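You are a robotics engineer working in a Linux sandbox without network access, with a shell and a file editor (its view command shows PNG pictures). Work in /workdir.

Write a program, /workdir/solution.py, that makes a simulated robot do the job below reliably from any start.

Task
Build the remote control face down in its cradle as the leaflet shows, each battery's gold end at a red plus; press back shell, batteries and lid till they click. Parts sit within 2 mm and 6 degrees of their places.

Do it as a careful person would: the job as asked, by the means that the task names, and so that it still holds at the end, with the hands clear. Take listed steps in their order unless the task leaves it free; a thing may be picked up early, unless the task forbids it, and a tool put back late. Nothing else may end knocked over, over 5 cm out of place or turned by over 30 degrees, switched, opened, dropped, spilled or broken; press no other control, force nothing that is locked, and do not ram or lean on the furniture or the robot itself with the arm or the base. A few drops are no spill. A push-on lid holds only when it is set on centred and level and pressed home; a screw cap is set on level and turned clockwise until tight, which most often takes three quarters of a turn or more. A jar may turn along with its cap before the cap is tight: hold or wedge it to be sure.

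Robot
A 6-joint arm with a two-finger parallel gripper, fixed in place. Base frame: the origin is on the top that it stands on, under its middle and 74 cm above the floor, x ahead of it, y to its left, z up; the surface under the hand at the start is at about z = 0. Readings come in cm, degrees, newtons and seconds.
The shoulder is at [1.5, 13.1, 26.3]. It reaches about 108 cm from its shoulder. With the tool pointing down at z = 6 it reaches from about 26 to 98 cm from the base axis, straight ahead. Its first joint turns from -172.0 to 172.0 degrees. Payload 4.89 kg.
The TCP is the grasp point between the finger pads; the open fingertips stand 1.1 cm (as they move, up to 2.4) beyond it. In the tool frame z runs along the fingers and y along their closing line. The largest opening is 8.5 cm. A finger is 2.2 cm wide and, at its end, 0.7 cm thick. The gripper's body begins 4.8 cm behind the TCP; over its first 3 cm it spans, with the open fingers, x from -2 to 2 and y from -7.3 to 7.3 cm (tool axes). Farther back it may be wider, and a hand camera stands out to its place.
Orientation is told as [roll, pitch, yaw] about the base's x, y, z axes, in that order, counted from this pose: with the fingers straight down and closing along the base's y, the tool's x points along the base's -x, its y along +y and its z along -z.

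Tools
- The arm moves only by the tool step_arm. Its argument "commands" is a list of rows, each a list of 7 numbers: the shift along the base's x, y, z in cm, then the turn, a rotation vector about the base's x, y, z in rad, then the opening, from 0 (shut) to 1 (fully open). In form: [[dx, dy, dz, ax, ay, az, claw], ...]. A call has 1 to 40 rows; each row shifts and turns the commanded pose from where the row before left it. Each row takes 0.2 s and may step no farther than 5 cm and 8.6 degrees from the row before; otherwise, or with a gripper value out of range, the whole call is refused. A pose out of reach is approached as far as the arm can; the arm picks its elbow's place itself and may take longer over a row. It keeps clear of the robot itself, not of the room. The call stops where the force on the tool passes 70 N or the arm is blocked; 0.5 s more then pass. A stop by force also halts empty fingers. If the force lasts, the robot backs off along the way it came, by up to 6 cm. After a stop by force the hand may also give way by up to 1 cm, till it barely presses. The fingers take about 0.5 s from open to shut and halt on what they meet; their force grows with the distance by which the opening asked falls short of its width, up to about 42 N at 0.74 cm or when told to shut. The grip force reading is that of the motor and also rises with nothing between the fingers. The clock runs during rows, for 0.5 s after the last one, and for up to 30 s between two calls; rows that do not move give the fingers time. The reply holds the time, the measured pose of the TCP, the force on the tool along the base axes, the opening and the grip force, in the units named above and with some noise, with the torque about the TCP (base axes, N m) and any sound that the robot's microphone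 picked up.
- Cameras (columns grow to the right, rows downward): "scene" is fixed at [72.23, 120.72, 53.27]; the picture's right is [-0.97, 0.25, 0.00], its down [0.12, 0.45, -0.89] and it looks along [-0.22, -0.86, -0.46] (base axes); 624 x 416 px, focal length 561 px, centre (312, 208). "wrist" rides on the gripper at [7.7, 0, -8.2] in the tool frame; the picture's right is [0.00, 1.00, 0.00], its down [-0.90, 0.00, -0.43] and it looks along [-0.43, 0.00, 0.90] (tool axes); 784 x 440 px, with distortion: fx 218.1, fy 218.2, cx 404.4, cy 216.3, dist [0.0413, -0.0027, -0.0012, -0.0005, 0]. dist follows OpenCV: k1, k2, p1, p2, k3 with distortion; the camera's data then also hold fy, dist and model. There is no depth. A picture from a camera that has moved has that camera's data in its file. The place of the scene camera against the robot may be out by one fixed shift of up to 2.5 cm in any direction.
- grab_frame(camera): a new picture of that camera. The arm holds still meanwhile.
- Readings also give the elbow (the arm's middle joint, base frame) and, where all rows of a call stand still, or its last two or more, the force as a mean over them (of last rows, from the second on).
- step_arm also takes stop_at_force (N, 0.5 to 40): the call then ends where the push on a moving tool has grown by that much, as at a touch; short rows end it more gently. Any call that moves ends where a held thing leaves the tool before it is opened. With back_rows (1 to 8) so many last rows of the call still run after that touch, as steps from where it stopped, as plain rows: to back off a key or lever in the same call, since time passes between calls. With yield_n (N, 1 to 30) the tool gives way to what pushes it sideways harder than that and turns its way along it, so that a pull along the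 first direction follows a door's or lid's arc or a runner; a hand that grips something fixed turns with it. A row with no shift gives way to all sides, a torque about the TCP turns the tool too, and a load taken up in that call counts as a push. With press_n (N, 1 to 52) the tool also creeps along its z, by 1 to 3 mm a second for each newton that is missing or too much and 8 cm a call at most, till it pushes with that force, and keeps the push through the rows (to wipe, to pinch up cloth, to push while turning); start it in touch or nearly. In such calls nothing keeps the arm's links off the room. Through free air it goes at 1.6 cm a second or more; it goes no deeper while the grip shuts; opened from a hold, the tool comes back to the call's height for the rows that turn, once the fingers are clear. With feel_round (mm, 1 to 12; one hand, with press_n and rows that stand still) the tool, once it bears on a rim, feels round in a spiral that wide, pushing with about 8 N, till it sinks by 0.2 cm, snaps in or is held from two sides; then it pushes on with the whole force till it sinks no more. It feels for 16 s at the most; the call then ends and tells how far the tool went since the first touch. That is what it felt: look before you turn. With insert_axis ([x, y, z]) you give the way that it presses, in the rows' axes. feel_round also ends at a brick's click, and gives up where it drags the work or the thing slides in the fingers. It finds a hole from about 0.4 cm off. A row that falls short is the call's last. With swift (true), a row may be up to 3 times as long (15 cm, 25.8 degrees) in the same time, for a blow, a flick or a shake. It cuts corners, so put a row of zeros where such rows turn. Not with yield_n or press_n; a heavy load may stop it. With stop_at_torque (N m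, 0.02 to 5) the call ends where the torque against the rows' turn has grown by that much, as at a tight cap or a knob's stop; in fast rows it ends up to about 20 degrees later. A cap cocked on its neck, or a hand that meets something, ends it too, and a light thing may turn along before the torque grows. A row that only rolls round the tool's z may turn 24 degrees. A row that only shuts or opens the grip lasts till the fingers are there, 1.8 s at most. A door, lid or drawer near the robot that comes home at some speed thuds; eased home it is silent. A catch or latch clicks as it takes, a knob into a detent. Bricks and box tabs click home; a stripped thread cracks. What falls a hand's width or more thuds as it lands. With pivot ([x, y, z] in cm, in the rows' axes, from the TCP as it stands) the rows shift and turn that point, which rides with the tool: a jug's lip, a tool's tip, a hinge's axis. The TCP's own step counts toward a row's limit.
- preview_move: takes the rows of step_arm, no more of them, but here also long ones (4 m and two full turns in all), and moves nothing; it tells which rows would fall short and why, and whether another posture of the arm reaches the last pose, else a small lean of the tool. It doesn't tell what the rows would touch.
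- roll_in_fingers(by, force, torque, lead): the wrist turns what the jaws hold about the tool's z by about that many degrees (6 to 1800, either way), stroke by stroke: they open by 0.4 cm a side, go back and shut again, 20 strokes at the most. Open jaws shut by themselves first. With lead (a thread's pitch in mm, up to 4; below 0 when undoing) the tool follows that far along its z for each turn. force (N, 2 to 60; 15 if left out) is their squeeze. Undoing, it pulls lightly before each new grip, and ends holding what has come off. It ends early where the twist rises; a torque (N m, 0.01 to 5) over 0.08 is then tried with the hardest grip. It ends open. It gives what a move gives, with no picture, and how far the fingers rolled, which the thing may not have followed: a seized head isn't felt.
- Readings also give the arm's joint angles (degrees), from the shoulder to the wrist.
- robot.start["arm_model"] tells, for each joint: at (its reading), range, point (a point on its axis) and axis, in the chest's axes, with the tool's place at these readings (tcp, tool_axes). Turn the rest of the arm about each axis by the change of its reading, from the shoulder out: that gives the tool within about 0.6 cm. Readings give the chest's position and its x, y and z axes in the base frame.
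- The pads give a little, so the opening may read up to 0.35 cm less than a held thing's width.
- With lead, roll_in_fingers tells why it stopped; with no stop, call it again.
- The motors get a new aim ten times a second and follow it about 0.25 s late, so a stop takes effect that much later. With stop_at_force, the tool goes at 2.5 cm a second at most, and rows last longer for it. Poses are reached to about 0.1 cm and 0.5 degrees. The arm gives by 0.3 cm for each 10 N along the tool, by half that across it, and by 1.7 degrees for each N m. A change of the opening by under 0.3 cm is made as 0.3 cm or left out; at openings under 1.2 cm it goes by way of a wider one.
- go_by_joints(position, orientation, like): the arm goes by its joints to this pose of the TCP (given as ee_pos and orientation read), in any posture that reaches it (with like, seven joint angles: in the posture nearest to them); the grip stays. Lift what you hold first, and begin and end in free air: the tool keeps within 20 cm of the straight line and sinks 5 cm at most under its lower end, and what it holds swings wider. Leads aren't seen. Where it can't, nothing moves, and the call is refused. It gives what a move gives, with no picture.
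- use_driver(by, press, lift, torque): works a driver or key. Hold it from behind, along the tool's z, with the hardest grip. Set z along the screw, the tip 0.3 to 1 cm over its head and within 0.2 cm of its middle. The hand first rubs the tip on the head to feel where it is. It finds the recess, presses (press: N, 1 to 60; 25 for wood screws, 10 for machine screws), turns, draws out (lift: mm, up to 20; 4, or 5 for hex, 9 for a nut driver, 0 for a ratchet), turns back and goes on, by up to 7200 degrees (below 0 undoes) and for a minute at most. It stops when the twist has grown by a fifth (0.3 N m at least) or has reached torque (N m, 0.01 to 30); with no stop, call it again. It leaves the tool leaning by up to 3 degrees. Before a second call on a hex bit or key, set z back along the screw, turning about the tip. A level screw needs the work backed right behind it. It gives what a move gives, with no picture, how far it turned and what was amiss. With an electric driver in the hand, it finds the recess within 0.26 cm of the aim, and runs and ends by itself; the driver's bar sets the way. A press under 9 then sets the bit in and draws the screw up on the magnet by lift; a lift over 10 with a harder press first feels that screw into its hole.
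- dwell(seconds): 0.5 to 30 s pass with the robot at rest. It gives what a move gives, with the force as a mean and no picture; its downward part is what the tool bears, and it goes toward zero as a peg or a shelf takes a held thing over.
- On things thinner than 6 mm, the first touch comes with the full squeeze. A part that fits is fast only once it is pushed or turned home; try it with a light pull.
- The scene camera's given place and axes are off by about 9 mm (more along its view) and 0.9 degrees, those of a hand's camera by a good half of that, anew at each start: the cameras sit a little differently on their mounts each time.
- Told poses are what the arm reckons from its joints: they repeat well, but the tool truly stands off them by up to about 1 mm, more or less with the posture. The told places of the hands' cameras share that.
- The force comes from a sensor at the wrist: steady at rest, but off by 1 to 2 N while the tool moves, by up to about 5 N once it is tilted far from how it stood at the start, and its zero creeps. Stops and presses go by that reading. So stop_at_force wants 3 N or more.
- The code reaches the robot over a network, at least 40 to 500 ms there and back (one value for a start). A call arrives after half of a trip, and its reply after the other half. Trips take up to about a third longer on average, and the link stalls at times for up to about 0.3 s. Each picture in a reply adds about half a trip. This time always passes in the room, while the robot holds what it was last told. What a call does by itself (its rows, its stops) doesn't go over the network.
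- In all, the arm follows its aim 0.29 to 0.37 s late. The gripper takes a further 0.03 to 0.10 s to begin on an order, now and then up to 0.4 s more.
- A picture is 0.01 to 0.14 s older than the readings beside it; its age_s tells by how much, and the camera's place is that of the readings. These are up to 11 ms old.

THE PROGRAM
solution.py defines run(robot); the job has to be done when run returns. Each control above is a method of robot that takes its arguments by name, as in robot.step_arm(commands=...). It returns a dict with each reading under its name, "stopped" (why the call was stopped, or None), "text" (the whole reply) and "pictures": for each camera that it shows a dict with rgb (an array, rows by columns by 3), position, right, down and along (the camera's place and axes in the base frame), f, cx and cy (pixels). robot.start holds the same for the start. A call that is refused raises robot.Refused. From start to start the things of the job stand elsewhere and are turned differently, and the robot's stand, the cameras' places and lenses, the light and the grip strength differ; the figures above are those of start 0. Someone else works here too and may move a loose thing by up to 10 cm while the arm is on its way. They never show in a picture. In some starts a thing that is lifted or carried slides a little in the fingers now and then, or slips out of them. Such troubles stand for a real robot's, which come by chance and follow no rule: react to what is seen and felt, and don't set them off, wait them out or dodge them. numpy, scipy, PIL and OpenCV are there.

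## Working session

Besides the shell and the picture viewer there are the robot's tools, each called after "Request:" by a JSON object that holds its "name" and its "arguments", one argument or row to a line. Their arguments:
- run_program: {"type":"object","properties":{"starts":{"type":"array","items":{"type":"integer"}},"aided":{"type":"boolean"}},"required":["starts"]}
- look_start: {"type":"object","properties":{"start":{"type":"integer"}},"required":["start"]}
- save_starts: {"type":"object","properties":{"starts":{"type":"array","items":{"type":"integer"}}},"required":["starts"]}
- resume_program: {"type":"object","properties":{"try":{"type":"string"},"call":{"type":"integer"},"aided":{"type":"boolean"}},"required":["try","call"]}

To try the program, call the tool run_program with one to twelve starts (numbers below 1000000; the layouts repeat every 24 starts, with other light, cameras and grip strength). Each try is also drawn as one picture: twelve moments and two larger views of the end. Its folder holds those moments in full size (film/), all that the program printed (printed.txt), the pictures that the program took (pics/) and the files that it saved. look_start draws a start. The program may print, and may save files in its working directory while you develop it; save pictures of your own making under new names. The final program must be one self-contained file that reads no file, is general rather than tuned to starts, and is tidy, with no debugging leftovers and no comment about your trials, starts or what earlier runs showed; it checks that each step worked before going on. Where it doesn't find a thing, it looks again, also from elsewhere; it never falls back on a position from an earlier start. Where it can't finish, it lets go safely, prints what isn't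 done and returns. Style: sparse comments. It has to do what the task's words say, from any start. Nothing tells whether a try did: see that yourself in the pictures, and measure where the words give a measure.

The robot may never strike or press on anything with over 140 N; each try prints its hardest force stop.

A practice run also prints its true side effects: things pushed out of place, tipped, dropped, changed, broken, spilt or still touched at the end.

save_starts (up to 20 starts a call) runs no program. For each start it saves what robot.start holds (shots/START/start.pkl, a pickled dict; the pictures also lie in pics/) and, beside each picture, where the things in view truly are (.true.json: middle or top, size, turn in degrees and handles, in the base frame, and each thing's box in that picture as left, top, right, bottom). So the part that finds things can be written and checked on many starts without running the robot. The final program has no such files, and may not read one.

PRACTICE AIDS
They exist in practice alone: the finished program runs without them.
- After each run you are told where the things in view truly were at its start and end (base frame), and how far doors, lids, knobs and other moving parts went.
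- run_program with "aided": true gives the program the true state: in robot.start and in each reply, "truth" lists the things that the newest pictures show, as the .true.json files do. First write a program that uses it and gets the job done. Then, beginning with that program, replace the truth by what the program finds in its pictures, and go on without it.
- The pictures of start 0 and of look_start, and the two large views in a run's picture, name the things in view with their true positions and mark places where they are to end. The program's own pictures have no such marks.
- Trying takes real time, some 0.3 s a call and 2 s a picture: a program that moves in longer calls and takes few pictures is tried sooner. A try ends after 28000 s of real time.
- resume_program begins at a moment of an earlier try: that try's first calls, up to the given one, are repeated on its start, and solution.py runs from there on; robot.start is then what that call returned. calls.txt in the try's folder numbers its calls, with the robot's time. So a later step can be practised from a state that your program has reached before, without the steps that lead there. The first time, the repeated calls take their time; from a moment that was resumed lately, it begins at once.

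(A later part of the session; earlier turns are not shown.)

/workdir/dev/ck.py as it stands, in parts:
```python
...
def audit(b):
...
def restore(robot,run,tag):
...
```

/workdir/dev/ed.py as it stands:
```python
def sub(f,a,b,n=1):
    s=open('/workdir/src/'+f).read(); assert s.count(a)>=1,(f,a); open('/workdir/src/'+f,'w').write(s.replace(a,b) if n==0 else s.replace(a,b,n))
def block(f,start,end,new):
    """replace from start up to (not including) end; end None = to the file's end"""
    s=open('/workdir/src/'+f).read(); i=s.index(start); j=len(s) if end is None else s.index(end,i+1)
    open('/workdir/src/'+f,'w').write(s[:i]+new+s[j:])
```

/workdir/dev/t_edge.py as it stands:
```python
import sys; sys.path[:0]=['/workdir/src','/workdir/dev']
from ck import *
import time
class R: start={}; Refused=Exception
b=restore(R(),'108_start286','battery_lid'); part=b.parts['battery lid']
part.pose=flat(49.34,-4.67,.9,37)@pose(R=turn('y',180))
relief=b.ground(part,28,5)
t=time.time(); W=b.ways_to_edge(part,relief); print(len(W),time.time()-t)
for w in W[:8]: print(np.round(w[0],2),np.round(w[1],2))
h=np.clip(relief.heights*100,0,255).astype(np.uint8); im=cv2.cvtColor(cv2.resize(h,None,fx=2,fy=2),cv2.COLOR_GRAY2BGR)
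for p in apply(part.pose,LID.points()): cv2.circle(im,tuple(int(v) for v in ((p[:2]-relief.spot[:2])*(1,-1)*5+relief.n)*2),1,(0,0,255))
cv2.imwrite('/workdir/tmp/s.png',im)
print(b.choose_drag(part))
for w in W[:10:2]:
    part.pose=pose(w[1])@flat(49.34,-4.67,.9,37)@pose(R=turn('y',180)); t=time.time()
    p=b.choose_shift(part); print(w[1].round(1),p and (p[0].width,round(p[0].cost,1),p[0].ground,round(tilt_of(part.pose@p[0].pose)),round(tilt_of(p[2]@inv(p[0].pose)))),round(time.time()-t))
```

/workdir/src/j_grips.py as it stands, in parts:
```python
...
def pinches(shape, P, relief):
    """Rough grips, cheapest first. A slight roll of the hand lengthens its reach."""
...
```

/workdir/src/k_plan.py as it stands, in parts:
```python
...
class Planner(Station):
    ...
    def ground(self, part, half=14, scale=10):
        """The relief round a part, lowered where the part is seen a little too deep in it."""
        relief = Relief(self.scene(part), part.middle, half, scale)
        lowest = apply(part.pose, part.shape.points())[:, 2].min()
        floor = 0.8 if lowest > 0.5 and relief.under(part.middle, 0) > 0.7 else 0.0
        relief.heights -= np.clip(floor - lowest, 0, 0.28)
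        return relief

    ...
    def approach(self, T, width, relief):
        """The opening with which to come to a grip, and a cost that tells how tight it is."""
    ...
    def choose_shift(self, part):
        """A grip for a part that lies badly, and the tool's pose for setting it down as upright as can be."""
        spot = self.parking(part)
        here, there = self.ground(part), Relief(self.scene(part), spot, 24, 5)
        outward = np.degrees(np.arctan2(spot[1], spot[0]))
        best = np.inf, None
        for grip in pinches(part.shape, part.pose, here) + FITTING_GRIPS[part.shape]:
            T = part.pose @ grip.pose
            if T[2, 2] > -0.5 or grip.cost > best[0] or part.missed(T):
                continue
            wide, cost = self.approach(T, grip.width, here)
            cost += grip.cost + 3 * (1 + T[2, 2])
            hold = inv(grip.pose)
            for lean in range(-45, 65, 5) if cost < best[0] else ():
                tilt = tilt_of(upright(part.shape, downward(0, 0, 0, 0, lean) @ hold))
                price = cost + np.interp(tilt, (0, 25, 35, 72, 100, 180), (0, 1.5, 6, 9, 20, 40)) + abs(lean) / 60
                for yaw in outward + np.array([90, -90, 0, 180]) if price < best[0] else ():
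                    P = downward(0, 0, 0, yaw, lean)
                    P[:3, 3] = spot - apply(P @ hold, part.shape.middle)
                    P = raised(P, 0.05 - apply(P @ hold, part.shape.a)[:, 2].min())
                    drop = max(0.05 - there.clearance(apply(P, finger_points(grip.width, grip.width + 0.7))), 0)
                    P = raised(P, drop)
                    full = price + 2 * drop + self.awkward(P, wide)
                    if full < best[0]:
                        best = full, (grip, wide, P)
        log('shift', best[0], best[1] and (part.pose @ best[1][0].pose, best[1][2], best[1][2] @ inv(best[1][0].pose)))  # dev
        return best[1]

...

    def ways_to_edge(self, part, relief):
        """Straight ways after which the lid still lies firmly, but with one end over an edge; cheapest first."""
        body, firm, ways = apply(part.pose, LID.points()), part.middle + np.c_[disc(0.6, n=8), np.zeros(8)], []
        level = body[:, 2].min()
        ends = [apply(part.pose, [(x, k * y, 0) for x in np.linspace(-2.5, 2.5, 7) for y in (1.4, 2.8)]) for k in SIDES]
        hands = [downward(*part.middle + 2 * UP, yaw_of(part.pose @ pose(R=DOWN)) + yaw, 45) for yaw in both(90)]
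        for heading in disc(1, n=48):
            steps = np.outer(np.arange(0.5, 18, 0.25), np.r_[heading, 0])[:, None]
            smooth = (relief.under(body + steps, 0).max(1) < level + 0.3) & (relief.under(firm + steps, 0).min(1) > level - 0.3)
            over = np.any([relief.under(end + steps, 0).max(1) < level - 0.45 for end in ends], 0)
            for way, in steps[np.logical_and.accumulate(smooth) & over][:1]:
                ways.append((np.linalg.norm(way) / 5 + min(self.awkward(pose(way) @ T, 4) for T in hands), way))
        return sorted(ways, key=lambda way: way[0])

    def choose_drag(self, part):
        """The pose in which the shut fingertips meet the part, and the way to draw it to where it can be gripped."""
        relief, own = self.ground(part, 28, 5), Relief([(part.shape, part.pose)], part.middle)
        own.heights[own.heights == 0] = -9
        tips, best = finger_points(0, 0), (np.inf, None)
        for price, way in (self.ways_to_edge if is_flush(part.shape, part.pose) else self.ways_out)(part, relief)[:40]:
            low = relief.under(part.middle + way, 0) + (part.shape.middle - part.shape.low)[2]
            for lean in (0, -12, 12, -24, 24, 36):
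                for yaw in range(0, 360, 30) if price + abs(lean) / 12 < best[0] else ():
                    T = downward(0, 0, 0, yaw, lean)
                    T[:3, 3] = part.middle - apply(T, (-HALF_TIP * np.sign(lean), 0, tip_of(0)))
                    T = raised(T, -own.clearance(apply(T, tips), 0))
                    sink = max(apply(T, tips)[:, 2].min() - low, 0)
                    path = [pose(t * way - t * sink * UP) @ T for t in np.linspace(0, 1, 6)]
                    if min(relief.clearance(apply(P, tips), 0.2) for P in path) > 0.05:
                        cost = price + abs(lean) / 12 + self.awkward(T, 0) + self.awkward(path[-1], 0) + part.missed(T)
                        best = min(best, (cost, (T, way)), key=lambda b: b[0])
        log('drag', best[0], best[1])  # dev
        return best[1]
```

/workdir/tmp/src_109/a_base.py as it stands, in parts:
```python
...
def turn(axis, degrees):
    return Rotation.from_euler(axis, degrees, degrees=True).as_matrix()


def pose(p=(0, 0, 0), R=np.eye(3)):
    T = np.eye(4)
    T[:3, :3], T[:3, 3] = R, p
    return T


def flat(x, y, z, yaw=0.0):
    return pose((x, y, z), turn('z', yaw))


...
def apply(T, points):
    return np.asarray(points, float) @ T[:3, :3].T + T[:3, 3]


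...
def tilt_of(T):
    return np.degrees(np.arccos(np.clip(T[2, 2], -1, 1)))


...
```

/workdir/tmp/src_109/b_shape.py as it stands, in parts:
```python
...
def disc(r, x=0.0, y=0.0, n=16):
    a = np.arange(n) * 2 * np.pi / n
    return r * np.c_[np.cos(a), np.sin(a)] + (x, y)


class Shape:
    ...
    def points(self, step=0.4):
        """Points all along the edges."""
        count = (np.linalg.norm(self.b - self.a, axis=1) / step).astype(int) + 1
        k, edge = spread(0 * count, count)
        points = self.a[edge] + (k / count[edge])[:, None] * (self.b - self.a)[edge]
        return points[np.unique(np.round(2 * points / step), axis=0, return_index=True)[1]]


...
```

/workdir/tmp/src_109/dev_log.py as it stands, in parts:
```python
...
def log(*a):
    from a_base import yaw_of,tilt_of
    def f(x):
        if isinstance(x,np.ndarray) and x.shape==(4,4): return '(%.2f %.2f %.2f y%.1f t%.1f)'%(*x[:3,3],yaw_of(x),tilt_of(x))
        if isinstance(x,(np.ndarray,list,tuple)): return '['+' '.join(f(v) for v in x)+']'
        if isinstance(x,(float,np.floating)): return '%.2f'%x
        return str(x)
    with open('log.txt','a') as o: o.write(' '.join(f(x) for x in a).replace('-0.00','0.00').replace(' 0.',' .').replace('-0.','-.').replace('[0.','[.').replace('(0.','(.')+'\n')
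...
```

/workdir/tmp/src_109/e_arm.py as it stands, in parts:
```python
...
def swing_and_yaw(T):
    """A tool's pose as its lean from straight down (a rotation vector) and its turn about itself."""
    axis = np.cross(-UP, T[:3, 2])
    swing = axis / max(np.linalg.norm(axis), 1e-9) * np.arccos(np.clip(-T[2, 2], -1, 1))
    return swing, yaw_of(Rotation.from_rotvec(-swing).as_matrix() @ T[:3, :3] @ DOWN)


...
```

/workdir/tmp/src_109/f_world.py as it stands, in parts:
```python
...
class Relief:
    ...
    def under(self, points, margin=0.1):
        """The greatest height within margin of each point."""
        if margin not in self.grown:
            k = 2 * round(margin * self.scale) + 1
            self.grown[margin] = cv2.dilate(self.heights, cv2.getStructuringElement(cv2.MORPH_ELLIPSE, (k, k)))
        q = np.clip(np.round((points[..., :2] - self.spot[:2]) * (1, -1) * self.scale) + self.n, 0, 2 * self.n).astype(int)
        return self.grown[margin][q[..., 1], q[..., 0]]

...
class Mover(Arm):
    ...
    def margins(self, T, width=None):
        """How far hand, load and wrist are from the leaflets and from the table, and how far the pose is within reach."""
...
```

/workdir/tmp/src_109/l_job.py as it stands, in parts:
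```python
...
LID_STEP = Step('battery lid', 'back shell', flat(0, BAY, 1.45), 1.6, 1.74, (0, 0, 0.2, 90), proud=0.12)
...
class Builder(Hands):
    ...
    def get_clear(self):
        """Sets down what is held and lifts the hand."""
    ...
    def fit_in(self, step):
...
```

```bash
cd /workdir; cat >> dev/t_edge.py <<'E'
for w in W[:8]:
    part.pose=pose(w[1])@flat(49.34,-4.67,.9,37)@pose(R=turn('y',180)); here=b.ground(part)
    G=pinches(LID,part.pose,here); print(w[1].round(1),len(G))
    for g in G[:7]:
        T=part.pose@g.pose; print('   ',g.width,round(g.cost,1),np.round(swing_and_yaw(T)[0]*57.3),round(swing_and_yaw(T)[1]),(apply(inv(part.pose),T[:3,3])).round(1),np.round(b.approach(T,g.width,here),1),b.margins(T,4).round(1))
E
cd tmp; python3 ../dev/t_edge.py | tail -60
```

```text
    3.08 2.0 [12.  9. -0.] 127 [-0.  -2.1 -2.1] [3.1 inf] [-2.4  9.1  2.8]
    3.08 2.0 [12.  9. -0.] -53 [-0.  -2.1 -2.1] [3.1 inf] [-1.5  9.6 26.1]
    3.08 2.1 [-24. -18.   0.] 127 [-0.  -1.8 -2.1] [3.6 inf] [0.1 8.5 4.5]
    3.08 2.1 [-24. -18.   0.] -53 [-0.  -1.8 -2.1] [3.6 inf] [ 0.1  6.1 13.3]
[ 2.3 -3.   0. ] 30
    3.08 1.5 [-46. -35.   0.] 127 [ 0.  -1.  -1.5] [4.1 inf] [ 0.4 -1.8  3.6]
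    3.08 1.7 [-36. -27.   0.] 127 [ 0.  -1.3 -1.8] [4.1 inf] [0.2 4.2 4.2]
    3.08 1.7 [-36. -27.   0.] -53 [ 0.  -1.3 -1.8] [4.1 inf] [ 0.2  2.5 10.2]
    3.08 2.0 [12.  9. -0.] -53 [-0.  -2.1 -2.1] [3.1 inf] [-1.5  9.6 25.6]
    3.08 2.0 [12.  9. -0.] 127 [ 0.  -2.1 -2.1] [3.8 inf] [-1.4  9.1  2.6]
    3.08 2.1 [-24. -18.   0.] -53 [ 0.  -1.8 -2.1] [3.6 inf] [ 0.1  6.1 12.6]
    3.08 2.1 [-24. -18.   0.] 127 [ 0.  -1.8 -2.1] [3.6 inf] [0.1 8.5 4.3]
[ 3.7 -1.5  0. ] 24
    3.08 1.5 [-46. -35.   0.] 127 [ 0.  -1.  -1.5] [4.1 inf] [ 0.4 -1.6  4. ]
    3.08 1.7 [-36. -27.   0.] 127 [ 0.  -1.3 -1.8] [4.1 inf] [0.3 4.4 4.7]
    3.08 1.7 [-36. -27.   0.] -53 [ 0.  -1.3 -1.8] [4.1 inf] [ 0.3  2.5 11.7]
    3.08 2.0 [12.  9. -0.] -53 [ 0.  -2.1 -2.1] [3.1 inf] [-1.5  9.6 26.6]
    3.08 2.0 [12.  9. -0.] 127 [ 0.  -2.1 -2.1] [3.1 inf] [-3.4  9.1  3. ]
    3.08 2.1 [-24. -18.   0.] 127 [ 0.  -1.8 -2.1] [3.6 inf] [0.1 8.5 4.8]
    3.08 2.1 [-24. -18.   0.] -53 [ 0.  -1.8 -2.1] [3.6 inf] [ 0.1  6.1 14. ]
[ 4.1 -1.1  0. ] 22
    3.08 1.5 [-46. -35.   0.] 127 [-0.  -1.  -1.5] [4.1 inf] [ 0.4 -1.6  4.2]
    3.08 1.7 [-36. -27.   0.] -53 [ 0.  -1.3 -1.8] [4.1 inf] [ 0.3  2.5 12.2]
    3.08 1.7 [-36. -27.   0.] 127 [-0.  -1.3 -1.8] [4.1 inf] [0.3 4.4 4.9]
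    3.08 2.0 [12.  9. -0.] -53 [-0.  -2.1 -2.1] [3.1 inf] [-1.5  9.6 26.9]
    3.08 2.0 [12.  9. -0.] 127 [-0.  -2.1 -2.1] [3.1 inf] [-4.   9.1  3.1]
    3.08 2.0 [-24. -18.   0.] -53 [ 0.  -1.8 -2.1] [3.6 inf] [ 0.1  6.  14.5]
    3.08 2.0 [-24. -18.   0.] 127 [-0.  -1.8 -2.1] [3.6 inf] [0.1 8.5 4.9]
[ 3.5 -2.   0. ] 25
    3.08 1.4 [-46. -35.   0.] 127 [-0.  -0.2 -1.6] [3.6 inf] [ 0.9 -1.5  4.1]
    3.08 1.5 [-46. -35.   0.] 127 [-0.  -1.  -1.5] [4.1 inf] [ 0.2 -1.7  3.9]
    3.08 1.7 [-36. -27.   0.] 127 [-0.  -1.3 -1.8] [3.8 inf] [0.1 4.4 4.6]
    3.08 1.7 [-36. -27.   0.] -53 [ 0.  -1.3 -1.8] [3.8 inf] [ 0.1  2.5 11.5]
    3.08 1.8 [12.  9. -0.] 127 [-0.  -2.1 -2.1] [3.1 inf] [-2.9  9.1  2.9]
    3.08 1.8 [12.  9. -0.] -53 [-0.  -2.1 -2.1] [3.1 inf] [-1.6  9.6 26.5]
    3.08 2.2 [-36. -27.   0.] 127 [ 0.  -0.6 -2.1] [3.6 3.7] [0.9 4.6 4.7]
[ 2.8 -2.8  0. ] 25
    3.08 1.4 [-46. -35.   0.] 127 [ 0.  -0.2 -1.6] [3.8 inf] [ 0.8 -1.6  3.8]
    3.08 1.5 [-36. -27.   0.] -53 [ 0.  -0.6 -1.8] [3.6 3.7] [ 0.6  2.5 10.3]
    3.08 1.5 [-36. -27.   0.] 127 [ 0.  -0.6 -1.8] [3.6 4.1] [0.6 4.3 4.4]
    3.08 1.5 [-46. -35.   0.] 127 [ 0.  -1.  -1.5] [4.1 inf] [ 0.1 -1.8  3.6]
    3.08 1.7 [-36. -27.   0.] 127 [ 0.  -1.3 -1.8] [3.6 inf] [0.  4.3 4.3]
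    3.08 1.7 [-36. -27.   0.] -53 [ 0.  -1.3 -1.8] [3.6 inf] [ 0.   2.5 10.8]
    3.08 1.8 [12.  9. -0.] -53 [ 0.  -2.1 -2.1] [3.1 inf] [-1.8  9.6 26.1]
[ 4.7 -0.6  0. ] 22
    3.08 1.5 [-46. -35.   0.] 127 [ 0.  -1.  -1.5] [4.1 inf] [ 0.3 -1.5  4.3]
    3.08 1.7 [-36. -27.   0.] -53 [ 0.  -1.3 -1.8] [4.1 inf] [ 0.2  2.5 12.9]
    3.08 1.7 [-36. -27.   0.] 127 [ 0.  -1.3 -1.8] [4.1 inf] [0.2 4.5 5. ]
    3.08 2.0 [12.  9. -0.] 127 [ 0.  -2.1 -2.1] [3.1 inf] [-4.8  9.1  3.3]
    3.08 2.0 [12.  9. -0.] -53 [ 0.  -2.1 -2.1] [3.1 inf] [-1.5  9.6 27.4]
    3.08 2.2 [-46. -35.   0.] 127 [ 0.  -0.2 -1.9] [3.8 inf] [ 1.1 -1.1  4.5]
    3.08 2.6 [-24. -18.   0.] 127 [ 0.  -1.8 -2.2] [3.6 inf] [0.1 8.6 5.1]
[5.5 0.  0. ] 19
    3.08 1.4 [-46. -35.   0.] 127 [-0.  -0.2 -1.6] [3.6 inf] [ 0.9 -1.3  4.7]
    3.08 1.5 [-46. -35.   0.] 127 [-0.  -1.  -1.5] [4.1 inf] [ 0.2 -1.4  4.5]
    3.08 1.7 [-36. -27.   0.] 127 [-0.  -1.3 -1.8] [3.8 inf] [0.1 4.6 5.3]
    3.08 1.7 [-36. -27.   0.] -53 [-0.  -1.3 -1.8] [3.8 inf] [ 0.1  2.5 13.7]
    3.08 1.8 [12.  9. -0.] -53 [-0.  -2.1 -2.1] [3.1 inf] [-1.7  9.6 28. ]
    3.08 1.8 [12.  9. -0.] 127 [-0.  -2.1 -2.1] [3.1 inf] [-5.2  9.1  3.4]
    3.08 2.0 [24. 18. -0.] 127 [ 0.  -2.  -2.1] [3.1 inf] [-5.6  6.1  2.5]
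```

```bash
cd /workdir; PYTHONPATH=dev python3 - <<'E'
from ed import *
block('k_plan.py','    def ways_to_edge(','    def choose_drag(','''    def ways_to_edge(self, part, relief):
        """Straight ways after which the lid still lies firmly, but so far over an edge that it can be turned over."""
        body, firm, ways = apply(part.pose, LID.points()), part.middle + np.c_[disc(0.55, n=8), np.zeros(8)], []
        level = body[:, 2].min()
        for heading in disc(1, n=48):
            steps = np.outer(np.arange(0.5, 20, 0.2), np.r_[heading, 0])[:, None]
            smooth = (relief.under(body + steps, 0).max(1) < level + 0.3) & (relief.under(firm + steps, 0).min(1) > level - 0.3)
            for way, in steps[np.logical_and.accumulate(smooth)][-1:]:
                P = pose(way) @ part.pose
                grips = pinches(LID, P, relief) if relief.under(body + way, 0).min() < level - 0.4 else []
                costs = [g.cost + self.approach(P @ g.pose, g.width, relief)[1] for g in grips if tilt_of(g.pose) > 40]
                ways.append((np.linalg.norm(way) / 5 + min(costs, default=np.inf), way))
        return sorted(ways, key=lambda way: way[0])

''')
sub('k_plan.py','''                for yaw in outward + np.array([90, -90, 0, 180]) if price < best[0] else ():''','''                price += np.inf if part.shape is LID and tilt > 85 else 0
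                for yaw in outward + np.array([90, -90, 0, 180]) if price < best[0] else ():''')
E
sed -i '/^for w in W\[:8\]:$/,$d' dev/t_edge.py; cd tmp; python3 ../dev/t_edge.py
```

```text
35 3.0710275173187256
5.15 [ 2.5  -3.25  0.  ]
5.25 [ 2.9 -2.9  0. ]
5.35 [ 4.54 -1.22  0.  ]
5.97 [ 3.55 -2.05  0.  ]
6.04 [ 3.97 -1.65  0.  ]
6.2 [ 3.25 -2.5   0.  ]
10.25 [4.46 0.59 0.  ]
inf [5.9 0.  0. ]
(array([[-0.8660254 ,  0.5       ,  0.        , 49.34      ],
       [ 0.5       ,  0.8660254 ,  0.        , -4.67      ],
       [ 0.        ,  0.        , -1.        ,  3.31836624],
       [ 0.        ,  0.        ,  0.        ,  1.        ]]), array([ 2.49592186, -3.2527487 ,  0.        ]))
[ 2.5 -3.3  0. ] (np.float64(3.08), np.float64(1.5), None, 135, 75) 0
[ 4.5 -1.2  0. ] (np.float64(3.08), np.float64(1.5), None, 135, 75) 0
[ 4.  -1.6  0. ] (np.float64(3.08), np.float64(1.5), None, 135, 75) 0
[4.5 0.6 0. ] (np.float64(3.24), np.float64(6.2), None, 135, 75) 0
[4.2 1.1 0. ] None 0
```

```bash
cd /workdir; cat > solution.py <<'E'
import sys; sys.path[:0]=['/workdir/src','/workdir/dev']
from ck import *
def run(robot):
    b=restore(robot,'108_start286','battery_lid'); b.reply=robot.start; b.aim=b.tool; b.opening=b.width
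    part=b.parts['battery lid']; part.pose=flat(49.4,-4.7,0.9,0); part.doubt=4; part.score=.8
    loc=b.locate; n=[0]
    def locate(p):
        n[0]+=1
        if n[0]>8: raise KeyboardInterrupt
        loc(p)
    b.locate=locate
    l_job.checkpoint=lambda *a:None
    try: b.fit_in(LID_STEP)
    except (Trouble,KeyboardInterrupt) as t: log('!END',t)
    b.get_clear(); audit(b)
E
```

```text
(no output)
```

Request:
{"name": "resume_program", "arguments": {
  "try": "108_start286",
  "call": 595,
  "aided": true
}}

```text
start 286: the program ran to its end; ended at 1302 s after 166 calls; force stops 0; side effects: none; picture: runs/111_start286/film.png
truly, at the start (base frame, cm): front shell middle [88.6, 45.2, 2.2], turned 41.0 degrees; display frame middle [79.1, 26.6, 1.7], turned -132.0 degrees; display middle [73.2, 31.3, 1.7], turned -127.0 degrees; key mat middle [45.9, 33.5, 0.4], turned -3.0 degrees; temperature rocker middle [61.6, 53.4, 0.4], turned 71.0 degrees; power key middle [61.1, 6.6, 0.4], turned -46.0 degrees; infrared window middle [41.8, -7.1, 1.4], turned -67.0 degrees; circuit board middle [52.7, 2.0, 2.1], turned -137.0 degrees; back shell middle [90.9, 37.9, 0.8], turned -1.0 degrees; black battery middle [44.3, -0.9, 1.5], turned -135.0 degrees; black battery middle [25.9, 13.2, 0.5], turned 61.0 degrees; battery lid middle [47.6, -7.2, 1.7], turned -135.0 degrees; parts board middle [71.5, 26.0, 0.8], turned -129.0 degrees; parts board middle [47.0, 0.4, 0.8], turned -135.0 degrees
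truly, at the end (base frame, cm): front shell middle [55.8, 16.3, 2.2], turned -135.0 degrees; back shell middle [55.8, 16.3, 3.0], turned -135.0 degrees; battery lid middle [52.6, 19.5, 3.7], turned -135.0 degrees; parts board middle [47.0, 0.5, 0.8], turned -135.0 degrees; parts board middle [71.5, 26.0, 0.8], turned -129.0 degrees; remote control leaflet middle [75.6, -1.9, 13.3], turned -134.0 degrees; clogged filter middle [29.3, -8.8, 0.8], turned -45.0 degrees
Trying again: the battery lid has turned in the fingers.
Trying again: the battery lid has slipped out.
```

```bash
cd /workdir; grep -v snap runs/111_start286/log.txt | cut -c1-190 | head -70
```

```text
inspect battery lid .88 (49.36 -4.67 .90 y110.2 t179.1)
inspect battery lid .86 (49.34 -4.67 .91 y118.7 t179.4)
shift inf None
drag 5.82 [(49.34 -4.66 3.33 y0.0 t180.0) [2.50 -3.25 .00]]
touch .01
dragged [2.50 -3.23 -.01] None [.10 .70 3.60]
inspect battery lid .64 (51.75 -7.70 .90 y-132.1 t179.1)
inspect battery lid .72 (51.74 -7.70 .89 y176.0 t179.7)
shift 19.07 [(52.07 -8.15 2.95 y-53.0 t135.0) (48.61 40.16 2.13 y39.6 t120.0) (47.19 38.99 3.20 y-50.3 t75.0)]
take battery lid .71 (51.74 -7.70 .89 y-143.5 t180.0) .01 .04
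ground -.25
at grip [-.27 -.06 .24] None
gripped 3.08 3.08 21.10 [.60 -.70 .90]
inspect battery lid .88 (48.32 40.15 -.02 y112.6 t0.6)
inspect battery lid .88 (48.32 40.14 -.02 y112.5 t0.3)
take battery lid .89 (48.32 40.15 -.02 y112.8 t0.0) .01 .35
ground -.01
at grip [.01 .07 .05] None
gripped 3.08 3.08 16.70 [.60 .70 .10]
hold .30 [-.64 .00 -.10] [.16 .01 -.15] 3.08 19.90
!SLID .24 [.00 -25.85 .04] [1.11 .00 -1.17]
!TROUBLE the battery lid has turned in the fingers
lost (49.26 35.90 4.40 y136.2 t40.4)
inspect battery lid .89 (49.03 36.66 -.04 y119.7 t0.8)
inspect battery lid .88 (49.02 36.66 -.03 y119.7 t0.3)
take battery lid .90 (49.02 36.67 -.02 y119.9 t0.0) .01 .22
ground -.03
at grip [.13 .01 .13] None
gripped 3.08 3.08 16.50 [.60 .70 .20]
lost (51.56 23.82 5.73 y-152.2 t13.0)
!TROUBLE the battery lid has slipped out
inspect battery lid .08 (47.03 28.37 3.07 y66.1 t15.4)
!near .77 (47.94 27.43 .28 y0.0 t180.0)
inspect battery lid .87 (47.88 27.58 .01 y-109.2 t2.4)
inspect battery lid .87 (47.89 27.57 .00 y-109.2 t1.5)
take battery lid .88 (47.88 27.58 .03 y-109.3 t0.0) .03 .23
ground -.11
at grip [.13 .04 .13] None
gripped 3.08 3.08 16.60 [-.50 .50 .00]
hold .31 [1.99 .04 2.46] [.10 .01 -.25] 3.08 16.60
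put (.01 -.02 .35 y0.0 t0.3) [-.40 -.50 -.20]
sighted .34 (.00 .01 .00 y-.9 t0.0)
touch .09
press 32 -.11 [-6.60 -1.30 30.20]
AUDIT window -.1 0 z2.4 y0 t0 | shell 0 0 z3.0 y0 t0 | lid -.1 0 z3.9 y0 t0 | bat .6 .2 z3.1 y0
```

```bash
cd /workdir; dev/R
```

```text
(no output)
```

Request:
{"name": "run_program", "arguments": {
  "starts": [287,288,289,290,291,292,293,294,295,296,297,298],
  "aided": true
}}

```text
start 287: the program ran to its end; ended at 937 s after 597 calls; force stops 0; side effects: none; picture: runs/112_start287/film.png
truly, at the start (base frame, cm): front shell middle [44.5, 28.9, 0.6], turned 99.0 degrees; display frame middle [79.0, 33.3, 1.7], turned -147.0 degrees; display middle [74.6, 39.4, 1.7], turned -142.0 degrees; key mat middle [42.6, 20.3, 0.8], turned -160.0 degrees; temperature rocker middle [85.5, 28.4, 0.4], turned -65.0 degrees; power key middle [66.6, 35.0, 1.2], turned -52.0 degrees; infrared window middle [43.6, -8.6, 0.6], turned -55.0 degrees; circuit board middle [53.5, 10.1, 2.1], turned -138.0 degrees; back shell middle [88.2, 47.0, 0.8], turned -3.0 degrees; black battery middle [34.1, 15.5, 0.5], turned -102.0 degrees; black battery middle [44.0, 5.8, 1.3], turned -38.0 degrees; battery lid middle [48.2, 1.0, 1.7], turned -136.0 degrees; filter cassette leaflet middle [37.7, -41.9, 13.3], turned -135.0 degrees; black thumb nut middle [22.9, -13.0, 5.0], turned -135.0 degrees; clogged filter middle [32.8, -5.2, 0.8], turned -45.0 degrees; grille middle [15.8, -20.1, 3.9], turned -135.0 degrees
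truly, at the end (base frame, cm): front shell middle [59.4, 19.9, 2.2], turned -135.0 degrees; back shell middle [59.4, 19.9, 3.0], turned -135.0 degrees; battery lid middle [56.2, 23.0, 3.7], turned -135.0 degrees; parts board middle [47.7, 8.6, 0.8], turned -136.0 degrees; parts board middle [71.5, 34.7, 0.8], turned -144.0 degrees; remote control leaflet middle [82.5, 3.6, 13.3], turned -143.0 degrees; clogged filter middle [32.8, -5.2, 0.8], turned -45.0 degrees
The remote control is built.

start 288: the program ran to its end; ended at 1084 s after 635 calls; force stops 0; side effects: none; picture: runs/112_start288/film.png
truly, at the start (base frame, cm): front shell middle [54.9, 52.3, 0.6], turned 115.0 degrees; display frame middle [75.5, 41.1, 1.7], turned -138.0 degrees; display middle [70.2, 46.4, 1.7], turned -133.0 degrees; key mat middle [49.6, -0.7, 0.4], turned -86.0 degrees; temperature rocker middle [45.6, 42.7, 0.4], turned -23.0 degrees; power key middle [86.7, 50.7, 0.4], turned 141.0 degrees; infrared window middle [29.1, 20.0, 0.6], turned 19.0 degrees; circuit board middle [50.6, 15.6, 2.1], turned -144.0 degrees; back shell middle [74.5, 57.9, 0.8], turned -119.0 degrees; black battery middle [40.7, 15.6, 1.5], turned 28.0 degrees; black battery middle [34.6, 29.8, 0.5], turned 65.0 degrees; battery lid middle [44.3, 7.2, 1.7], turned -142.0 degrees; parts board middle [44.7, 14.8, 0.8], turned -142.0 degrees; clogged filter middle [29.3, 5.4, 0.8], turned -45.0 degrees; black thumb nut middle [19.4, -2.4, 5.0], turned -135.0 degrees; remote control leaflet middle [76.6, 12.1, 13.3], turned -129.0 degrees
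truly, at the end (base frame, cm): front shell middle [55.8, 30.5, 2.2], turned -135.0 degrees; back shell middle [55.8, 30.5, 3.0], turned -135.0 degrees; battery lid middle [52.7, 33.6, 3.7], turned -135.0 degrees; parts board middle [68.0, 41.3, 0.8], turned -135.0 degrees; parts board middle [44.7, 14.8, 0.8], turned -142.0 degrees; remote control leaflet middle [76.6, 12.1, 13.3], turned -129.0 degrees; clogged filter middle [29.3, 5.4, 0.8], turned -45.0 degrees
The remote control is built.

start 289: the program ran to its end; ended at 937 s after 576 calls; force stops 0; side effects: none; picture: runs/112_start289/film.png
truly, at the start (base frame, cm): front shell middle [79.0, -22.9, 1.2], turned 162.0 degrees; display frame middle [73.2, -22.5, 1.7], turned 173.0 degrees; display middle [73.8, -15.0, 1.7], turned 178.0 degrees; key mat middle [23.9, -22.4, 0.9], turned 14.0 degrees; temperature rocker middle [49.7, -5.6, 0.4], turned -84.0 degrees; power key middle [54.6, 2.7, 0.4], turned -95.0 degrees; infrared window middle [58.3, -1.3, 0.6], turned -159.0 degrees; circuit board middle [38.8, -17.5, 2.1], turned -170.0 degrees; back shell middle [92.0, -10.8, 0.8], turned 171.0 degrees; black battery middle [30.2, -15.3, 1.5], turned -168.0 degrees; black battery middle [24.5, -32.4, 0.5], turned -178.0 degrees; battery lid middle [29.5, -22.4, 1.7], turned -168.0 degrees; parts board middle [68.4, -16.6, 0.8], turned 176.0 degrees; parts board middle [33.1, -15.6, 0.8], turned -168.0 degrees
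truly, at the end (base frame, cm): front shell middle [51.0, -17.9, 2.2], turned -180.0 degrees; back shell middle [51.0, -17.9, 3.0], turned -180.0 degrees; battery lid middle [51.0, -13.4, 3.7], turned -180.0 degrees; parts board middle [68.4, -16.6, 0.8], turned 176.0 degrees; parts board middle [33.1, -15.6, 0.8], turned -168.0 degrees; remote control leaflet middle [52.1, -47.7, 13.3], turned 175.0 degrees; clogged filter middle [14.5, -16.9, 0.8], turned -90.0 degrees
The remote control is built.

start 290: the program ran to its end; ended at 970 s after 632 calls; force stops 0; side effects: none; picture: runs/112_start290/film.png
truly, at the start (base frame, cm): front shell middle [64.6, 31.0, 2.0], turned 64.0 degrees; display frame middle [75.9, 25.7, 1.7], turned -142.0 degrees; display middle [71.0, 31.3, 1.8], turned -137.0 degrees; key mat middle [47.7, 36.6, 0.4], turned -173.0 degrees; temperature rocker middle [56.9, 23.9, 0.9], turned 124.0 degrees; power key middle [65.9, 25.9, 1.2], turned 57.0 degrees; infrared window middle [41.9, 23.8, 0.6], turned 24.0 degrees; circuit board middle [51.0, 2.7, 2.1], turned -140.0 degrees; back shell middle [78.5, 42.9, 0.8], turned 58.0 degrees; black battery middle [30.8, 13.1, 0.5], turned -132.0 degrees; black battery middle [34.3, 3.1, 1.3], turned -103.0 degrees; battery lid middle [45.3, -6.2, 1.7], turned -138.0 degrees; remote control leaflet middle [69.0, -10.1, 13.3], turned -144.0 degrees; parts board middle [45.1, 1.4, 0.8], turned -138.0 degrees; parts board middle [68.4, 26.4, 0.8], turned -139.0 degrees
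truly, at the end (base frame, cm): front shell middle [55.8, 16.4, 2.2], turned -135.0 degrees; back shell middle [55.8, 16.4, 3.0], turned -135.0 degrees; battery lid middle [52.6, 19.5, 3.7], turned -135.0 degrees; parts board middle [68.5, 26.4, 0.8], turned -139.0 degrees; parts board middle [45.1, 1.4, 0.8], turned -138.0 degrees; remote control leaflet middle [69.0, -10.1, 13.3], turned -144.0 degrees; clogged filter middle [29.3, -8.8, 0.8], turned -45.0 degrees
The remote control is built.

start 291: the program ran to its end; ended at 1096 s after 624 calls; force stops 0; side effects: none; picture: runs/112_start291/film.png
truly, at the start (base frame, cm): front shell middle [83.5, 38.6, 2.0], turned -136.0 degrees; display frame middle [79.5, 33.0, 1.7], turned -136.0 degrees; display middle [74.0, 38.1, 1.7], turned -131.0 degrees; key mat middle [51.2, 37.8, 0.4], turned -136.0 degrees; temperature rocker middle [59.3, 46.6, 0.4], turned 153.0 degrees; power key middle [78.7, 21.4, 0.4], turned 42.0 degrees; infrared window middle [44.1, 27.5, 0.6], turned 62.0 degrees; circuit board middle [52.3, 5.9, 2.1], turned -132.0 degrees; back shell middle [90.0, 44.2, 0.8], turned -44.0 degrees; black battery middle [31.0, 17.3, 0.5], turned 98.0 degrees; black battery middle [38.4, 0.9, 1.4], turned -118.0 degrees; battery lid middle [47.9, -3.7, 1.7], turned -130.0 degrees
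truly, at the end (base frame, cm): front shell middle [59.4, 19.9, 2.2], turned -135.0 degrees; back shell middle [59.4, 19.9, 3.0], turned -135.0 degrees; battery lid middle [56.2, 23.0, 3.7], turned -135.0 degrees; parts board middle [71.9, 32.9, 0.8], turned -133.0 degrees; parts board middle [46.7, 3.8, 0.8], turned -130.0 degrees; remote control leaflet middle [80.9, 1.3, 13.3], turned -126.0 degrees; clogged filter middle [32.8, -5.2, 0.8], turned -45.0 degrees
Trying again: the front shell has slipped out.
The remote control is built.

start 292: the program ran to its end; ended at 1176 s after 665 calls; force stops 0; side effects: none; picture: runs/112_start292/film.png
truly, at the start (base frame, cm): front shell middle [47.6, 42.9, 1.1], turned 127.0 degrees; display frame middle [78.8, 31.5, 1.7], turned -138.0 degrees; display middle [73.5, 36.8, 1.7], turned -133.0 degrees; key mat middle [43.7, 35.2, 0.4], turned -121.0 degrees; temperature rocker middle [67.1, 24.2, 1.2], turned 33.0 degrees; power key middle [68.3, 43.7, 0.8], turned -105.0 degrees; infrared window middle [35.8, 17.0, 0.6], turned -83.0 degrees; circuit board middle [53.5, 9.0, 2.1], turned -138.0 degrees; back shell middle [86.9, 46.8, 0.8], turned -89.0 degrees; black battery middle [38.6, 23.2, 0.5], turned 82.0 degrees; black battery middle [31.1, 25.8, 0.5], turned 171.0 degrees; battery lid middle [48.1, -0.1, 1.7], turned -136.0 degrees; parts board middle [47.7, 7.6, 0.8], turned -136.0 degrees; clogged filter middle [32.8, -5.2, 0.8], turned -45.0 degrees; remote control leaflet middle [84.4, 6.7, 13.3], turned -120.0 degrees; parts board middle [71.2, 31.7, 0.8], turned -135.0 degrees
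truly, at the end (base frame, cm): front shell middle [59.4, 19.9, 2.2], turned -135.0 degrees; back shell middle [59.4, 19.9, 3.0], turned -135.0 degrees; battery lid middle [56.2, 23.0, 3.7], turned -135.0 degrees; parts board middle [71.2, 31.8, 0.8], turned -135.0 degrees; parts board middle [47.7, 7.6, 0.8], turned -136.0 degrees; remote control leaflet middle [84.4, 6.7, 13.3], turned -120.0 degrees; clogged filter middle [32.8, -5.2, 0.8], turned -45.0 degrees
Trying again: the back shell has slipped out.
Trying again: the back shell has slipped out.
Trying again: the second battery has slipped out.
The remote control is built.

start 293: the program ran to its end; ended at 922 s after 595 calls; force stops 0; side effects: none; picture: runs/112_start293/film.png
truly, at the start (base frame, cm): front shell middle [43.3, 48.5, 1.0], turned -142.0 degrees; display frame middle [67.3, 41.9, 1.7], turned -134.0 degrees; display middle [61.7, 46.9, 1.7], turned -129.0 degrees; key mat middle [39.8, 32.0, 0.4], turned 144.0 degrees; temperature rocker middle [83.7, 28.3, 0.4], turned 107.0 degrees; power key middle [68.6, 18.2, 0.4], turned 165.0 degrees; infrared window middle [35.3, 22.3, 0.6], turned -11.0 degrees; circuit board middle [52.9, 10.5, 2.1], turned -125.0 degrees; back shell middle [87.7, 43.7, 0.8], turned -91.0 degrees; black battery middle [38.9, 10.6, 1.3], turned 126.0 degrees; black battery middle [32.7, 31.6, 0.5], turned -130.0 degrees; battery lid middle [49.7, 0.5, 1.7], turned -123.0 degrees; parts board middle [59.8, 41.6, 0.8], turned -131.0 degrees
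truly, at the end (base frame, cm): front shell middle [55.8, 23.4, 2.2], turned -135.0 degrees; back shell middle [55.8, 23.4, 3.0], turned -135.0 degrees; battery lid middle [52.7, 26.6, 3.7], turned -135.0 degrees; parts board middle [59.8, 41.6, 0.8], turned -131.0 degrees; parts board middle [47.6, 7.8, 0.8], turned -123.0 degrees; remote control leaflet middle [74.2, -0.3, 13.3], turned -137.0 degrees; clogged filter middle [29.3, -1.7, 0.8], turned -45.0 degrees
Trying again: the key mat has slipped out.
The remote control is built.

start 294: the program ran to its end; ended at 1142 s after 554 calls; force stops 0; side effects: none; picture: runs/112_start294/film.png
truly, at the start (base frame, cm): front shell middle [79.4, 51.9, 2.2], turned -159.0 degrees; display frame middle [75.2, 35.1, 1.7], turned -138.0 degrees; display middle [69.9, 40.4, 1.7], turned -133.0 degrees; key mat middle [23.4, 26.1, 0.4], turned 71.0 degrees; temperature rocker middle [51.6, 38.9, 0.4], turned -84.0 degrees; power key middle [54.3, 54.2, 0.4], turned 20.0 degrees; infrared window middle [39.1, 30.4, 0.6], turned -89.0 degrees; circuit board middle [49.7, 13.0, 2.1], turned -137.0 degrees; back shell middle [84.7, 45.8, 0.8], turned -126.0 degrees; black battery middle [39.2, 8.9, 1.3], turned 141.0 degrees; black battery middle [35.3, 1.0, 0.5], turned -124.0 degrees; battery lid middle [44.5, 3.9, 1.7], turned -135.0 degrees; parts board middle [67.7, 35.3, 0.8], turned -135.0 degrees; parts board middle [43.9, 11.5, 0.8], turned -135.0 degrees
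truly, at the end (base frame, cm): front shell middle [55.8, 23.4, 2.2], turned -135.0 degrees; back shell middle [55.8, 23.4, 3.0], turned -135.0 degrees; battery lid middle [52.6, 26.6, 3.7], turned -135.0 degrees; parts board middle [43.9, 11.5, 0.8], turned -135.0 degrees; parts board middle [67.7, 35.3, 0.8], turned -135.0 degrees; remote control leaflet middle [64.2, -2.5, 13.3], turned -127.0 degrees; clogged filter middle [29.3, -1.7, 0.8], turned -45.0 degrees
The remote control is built.

start 295: the program ran to its end; ended at 1102 s after 617 calls; force stops 0; side effects: none; picture: runs/112_start295/film.png
truly, at the start (base frame, cm): front shell middle [57.3, 24.2, 2.2], turned 127.0 degrees; display frame middle [71.7, 31.5, 1.7], turned -138.0 degrees; display middle [66.4, 36.8, 1.7], turned -133.0 degrees; key mat middle [30.4, 23.7, 0.4], turned -46.0 degrees; temperature rocker middle [43.6, 36.5, 0.4], turned -42.0 degrees; power key middle [45.3, 44.0, 0.4], turned -99.0 degrees; infrared window middle [46.8, -0.9, 0.6], turned 45.0 degrees; circuit board middle [46.1, 9.5, 2.1], turned -137.0 degrees; back shell middle [84.2, 43.9, 0.8], turned -55.0 degrees; black battery middle [36.3, 12.1, 1.3], turned -61.0 degrees; black battery middle [37.6, -8.9, 0.5], turned -38.0 degrees; battery lid middle [40.9, 0.3, 1.7], turned -135.0 degrees
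truly, at the end (base frame, cm): front shell middle [52.3, 19.9, 2.3], turned -135.0 degrees; back shell middle [52.3, 19.9, 3.1], turned -135.0 degrees; battery lid middle [49.1, 23.0, 3.8], turned -135.0 degrees; parts board middle [64.1, 31.7, 0.8], turned -135.0 degrees; parts board middle [40.4, 8.0, 0.8], turned -135.0 degrees; remote control leaflet middle [63.7, -3.6, 13.3], turned -140.0 degrees; clogged filter middle [25.7, -5.2, 0.8], turned -45.0 degrees
The remote control is built.

start 296: the program ran to its end; ended at 1202 s after 641 calls; force stops 0; side effects: none; picture: runs/112_start296/film.png
truly, at the start (base frame, cm): front shell middle [81.3, 43.3, 2.2], turned -111.0 degrees; display frame middle [71.3, 38.3, 1.7], turned -133.0 degrees; display middle [65.5, 43.2, 1.7], turned -128.0 degrees; key mat middle [28.8, 25.9, 0.4], turned 121.0 degrees; temperature rocker middle [43.4, 37.5, 0.4], turned 75.0 degrees; power key middle [56.9, 31.8, 1.2], turned 51.0 degrees; infrared window middle [33.9, 1.7, 0.6], turned 86.0 degrees; circuit board middle [44.6, 18.4, 2.1], turned -136.0 degrees; back shell middle [80.1, 48.5, 0.8], turned -150.0 degrees; black battery middle [36.2, 15.5, 1.5], turned -134.0 degrees; black battery middle [17.2, 21.7, 0.5], turned 91.0 degrees; battery lid middle [39.5, 9.2, 1.7], turned -134.0 degrees; remote control leaflet middle [63.9, 0.0, 13.3], turned -128.0 degrees; clogged filter middle [25.7, 1.8, 0.8], turned -45.0 degrees; filter cassette leaflet middle [30.6, -34.8, 13.3], turned -135.0 degrees; black thumb nut middle [15.8, -5.9, 5.0], turned -135.0 degrees
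truly, at the end (base frame, cm): front shell middle [52.3, 27.0, 2.2], turned -135.0 degrees; back shell middle [52.3, 27.0, 3.0], turned -135.0 degrees; battery lid middle [49.1, 30.1, 3.7], turned -135.0 degrees; parts board middle [63.7, 37.9, 0.8], turned -130.0 degrees; parts board middle [38.9, 16.8, 0.8], turned -134.0 degrees; remote control leaflet middle [63.9, 0.0, 13.3], turned -128.0 degrees; clogged filter middle [25.7, 1.8, 0.8], turned -45.0 degrees
Trying again: the key mat has moved.
The remote control is built.

start 297: the program ran to its end; ended at 1081 s after 632 calls; force stops 0; side effects: none; picture: runs/112_start297/film.png
truly, at the start (base frame, cm): front shell middle [52.2, 42.3, 1.5], turned -116.0 degrees; display frame middle [72.2, 36.6, 1.7], turned -143.0 degrees; display middle [67.4, 42.3, 1.7], turned -138.0 degrees; key mat middle [36.3, 31.0, 0.4], turned -28.0 degrees; temperature rocker middle [64.5, 5.3, 0.4], turned 159.0 degrees; power key middle [52.9, 37.4, 1.2], turned 89.0 degrees; infrared window middle [34.3, 1.9, 0.6], turned 111.0 degrees; circuit board middle [53.2, 9.5, 2.1], turned -137.0 degrees; back shell middle [82.2, 50.7, 0.8], turned 44.0 degrees; black battery middle [57.2, -1.3, 0.5], turned 103.0 degrees; black battery middle [41.6, -5.7, 0.5], turned -115.0 degrees; battery lid middle [48.0, 0.4, 1.7], turned -135.0 degrees; remote control leaflet middle [81.7, 1.3, 13.3], turned -138.0 degrees; parts board middle [47.4, 8.0, 0.8], turned -135.0 degrees; clogged filter middle [32.8, -5.2, 0.8], turned -45.0 degrees
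truly, at the end (base frame, cm): front shell middle [59.4, 19.9, 2.2], turned -135.0 degrees; back shell middle [59.4, 19.9, 3.0], turned -135.0 degrees; battery lid middle [56.2, 23.0, 3.7], turned -135.0 degrees; parts board middle [64.7, 37.5, 0.8], turned -140.0 degrees; parts board middle [47.4, 8.0, 0.8], turned -135.0 degrees; remote control leaflet middle [81.7, 1.3, 13.3], turned -138.0 degrees; clogged filter middle [32.8, -5.2, 0.8], turned -45.0 degrees
The remote control is built.

start 298: the program ran to its end; ended at 1092 s after 560 calls; force stops 0; side effects: none; picture: runs/112_start298/film.png
truly, at the start (base frame, cm): front shell middle [71.3, 51.1, 2.2], turned 154.0 degrees; display frame middle [70.8, 31.8, 1.7], turned -147.0 degrees; display middle [66.4, 37.9, 1.7], turned -142.0 degrees; key mat middle [36.1, 15.1, 1.2], turned -17.0 degrees; temperature rocker middle [62.4, 14.1, 0.4], turned -49.0 degrees; power key middle [62.3, 31.7, 1.2], turned -57.0 degrees; infrared window middle [30.6, 22.2, 0.6], turned -174.0 degrees; circuit board middle [46.1, 9.5, 2.1], turned -137.0 degrees; back shell middle [75.4, 48.5, 0.8], turned -115.0 degrees; black battery middle [37.7, 6.7, 1.5], turned -135.0 degrees; black battery middle [54.8, -11.4, 0.5], turned 85.0 degrees; battery lid middle [40.9, 0.3, 1.7], turned -135.0 degrees
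truly, at the end (base frame, cm): front shell middle [52.3, 19.9, 2.2], turned -135.0 degrees; back shell middle [52.3, 19.9, 3.0], turned -135.0 degrees; battery lid middle [49.2, 23.0, 3.7], turned -135.0 degrees; parts board middle [40.4, 8.0, 0.8], turned -135.0 degrees; parts board middle [63.3, 33.2, 0.8], turned -144.0 degrees; remote control leaflet middle [78.4, 7.3, 13.3], turned -133.0 degrees; clogged filter middle [25.7, -5.2, 0.8], turned -45.0 degrees
The remote control is built.
```

```bash
cd /workdir; W=400 dev/S; dev/A
```

```text
287(L23) [key_mat] shift; [infrared_window] stuck .42; [battery_lid] END;
288(L0) [front_shell] stuck .25; [power_key] shift; [infrared_window] near .60 (31.31 24.44 .43 y22.5 t0.0); [back_shell] stuck .39; [first_battery] coax (-.02 .07 .00 y-.4 t0.0) -.03; [battery_lid] END;
289(L1) [key_mat] shift; [battery_lid] END;
290(L2) [rocker] shift; [back_shell] stuck .24; [second_battery] shift; [battery_lid] END;
291(L3) [front_shell] shift; T: has slipped out; shift; [back_shell] stuck .33; [battery_lid] END;
292(L4) [power_key] shift; [back_shell] T: has slipped out; T: has slipped out; [second_battery] T: has slipped out; [battery_lid] END;
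293(L5) [key_mat] T: has slipped out; [battery_lid] coax (.01 .16 .00 y-.0 t0.0) -.04; END;
294(L6) [front_shell] stuck .28; [battery_lid] END;
295(L7) [infrared_window] shift; [back_shell] stuck .24; [first_battery] coax (.01 .09 .00 y0.2 t0.0) -.06; [battery_lid] END;
296(L8) [key_mat] T: has moved; near .36 (28.19 33.28 .21 y113.6 t12.0); [infrared_window] shift; [back_shell] stuck .22; [first_battery] shift; [battery_lid] END;
297(L9) [infrared_window] shift; [back_shell] stuck .40; [battery_lid] END;
298(L10) [first_battery] travel 1.30; [battery_lid] END;
295 11 ['frame -.1 -.1 z2.1 y0 t0', 'display -.1 0 z2.2 y0 t0', 'rocker -.1 0 z1.9 y-180 t0', 'key -.1 0 z1.9 y0 t0', 'mat -.1 .4 z1.6 y0 t0', 'window 0 -.1 z2.5 y0 t0', 'board -.1 0 z2.8 y0 t0', 'shell 0 0 z3.1 y0 t0']
```

```bash
cd /workdir; awk '/checkpoint key_mat/{f=1} f' runs/112_start295/log.txt | grep -v "snap [0-9]\|^inspect\|^take\|^at grip\|^gripped" | cut -c1-170; cat dev/peek.py; grep -n "snap\|click" runs/112_start295/texts.txt | cut -c1-200
```

```text
== checkpoint key_mat call 274 [-.04 .01 .00]
ground -.02
hold .22 [.00 -.01 .37] [-.03 .01 .00] 5.60 7.40
put (-.01 .03 .86 y-.2 t0.1) [-.30 -.20 .00]
sighted .48 (-.04 .01 .00 y0.3 t0.0)
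touch .02
== checkpoint infrared_window call 314 [-.01 .02 .03]
shift 2.57 [(46.44 -.48 3.27 y-135.0 t180.0) (43.41 42.16 3.28 y0.0 t180.0) (43.78 42.53 .05 y133.9 t0.0)]
ground -.06
outward .07
hold -.02 [.00 .00 -.15] [-.06 -.02 .00] .80 27.60
put (.00 .05 .15 y-.1 t0.3) [.00 .50 .50]
sighted .64 (-.05 .04 .00 y-.3 t0.0)
touch -.01
== checkpoint circuit_board call 393 [-.01 .02 -.01]
hold .42 [.00 .00 -.22] [-.04 -.01 .00] 1.20 17.30
put (-.01 .02 .05 y0.2 t0.2) [-.10 .20 .00]
sighted .74 (-.01 .02 .00 y0.2 t0.0)
sighted .66 (-.03 .05 .00 y0.4 t0.0)
== checkpoint back_shell call 434 [-.03 .00 .01]
hold .59 [.00 -.01 .09] [.00 -.01 .00] 5.53 18.60
!stuck .24
[-.10 -.09 -.06] stopped in row 2: it sank and bears agai
put (.07 -.01 .32 y0.6 t0.9) [.70 1.00 1.00]
sighted .74 (.07 -.05 .00 y-.0 t0.1)
touch .23
heard snap
press 32 .04 [-7.10 .90 29.00]
plus [[-.01 -.41] [-.35 .00]]
== checkpoint first_battery call 475 [-.04 .00 .01]
hold .24 [.00 .00 .24] [-.05 -.02 .00] 1.04 19.30
put (.01 .00 1.40 y0.2 t0.2) [-.70 -.20 -.40]
sighted .62 (.02 .15 .00 y0.1 t0.0)
touch .56
touch -.18
!coax (.01 .09 .00 y0.2 t0.0) -.06
sighted .62 (.04 .16 .00 y-.3 t0.0)
touch .47
heard snap
press 20 .04 [-5.60 -.30 17.40]
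== checkpoint second_battery call 537 [-.04 .00 .01]
hold .21 [.00 .00 .20] [-.06 -.02 .00] 1.01 19.70
put (-.04 .00 1.41 y-.1 t0.0) [-.10 .10 -.30]
sighted .52 (-.11 .31 .00 y0.0 t0.0)
touch .45
heard snap
press 20 .03 [-5.00 1.70 18.30]
== checkpoint battery_lid call 578 [-.04 .01 .01]
hold .28 [.00 -.01 1.58] [-.05 -.04 .00] 3.08 18.90
put (.00 .04 .54 y0.1 t0.2) [-.30 .20 -.10]
sighted .33 (.02 .01 .00 y-.3 t0.0)
touch .20
heard snap
press 32 .01 [-7.80 -1.40 30.10]
AUDIT frame -.1 -.1 z2.1 y0 t0 | display -.1 0 z2.2 y0 t0 | rocker -.1 0 z1.9 y-180 t0 | key -.1 0 z1.9 y0 t0 | mat -.1 .4 z1.6 y0 t0 | window 0 -.1 z2.5 y0 t0 | board -.
END
import numpy as np
def run(robot):
    r=robot.start; print('at',r.get('ee_pos'),r.get('ft_force'),r.get('width'))
    out=robot.grab_frame(camera='wrist'); T={t['name']:t for t in out['truth']}
    T.update({t['name']:t for t in robot.grab_frame(camera='scene')['truth']})
    print(' | '.join('%s %s t%s'%(t['name'].split()[-1],t['centre'],t['tilt']) for t in T.values() if t['name'] in('front shell','key mat','circuit board','infrared window','display')))
472:472 step_arm heard: snap ["joints allow a turn about the tool's z of", 'heard']
536:536 step_arm heard: snap ["joints allow a turn about the tool's z of", 'heard']
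577:577 step_arm heard: snap ["joints allow a turn about the tool's z of", 'heard']
614:614 step_arm heard: snap ["joints allow a turn about the tool's z of", 'heard']
```

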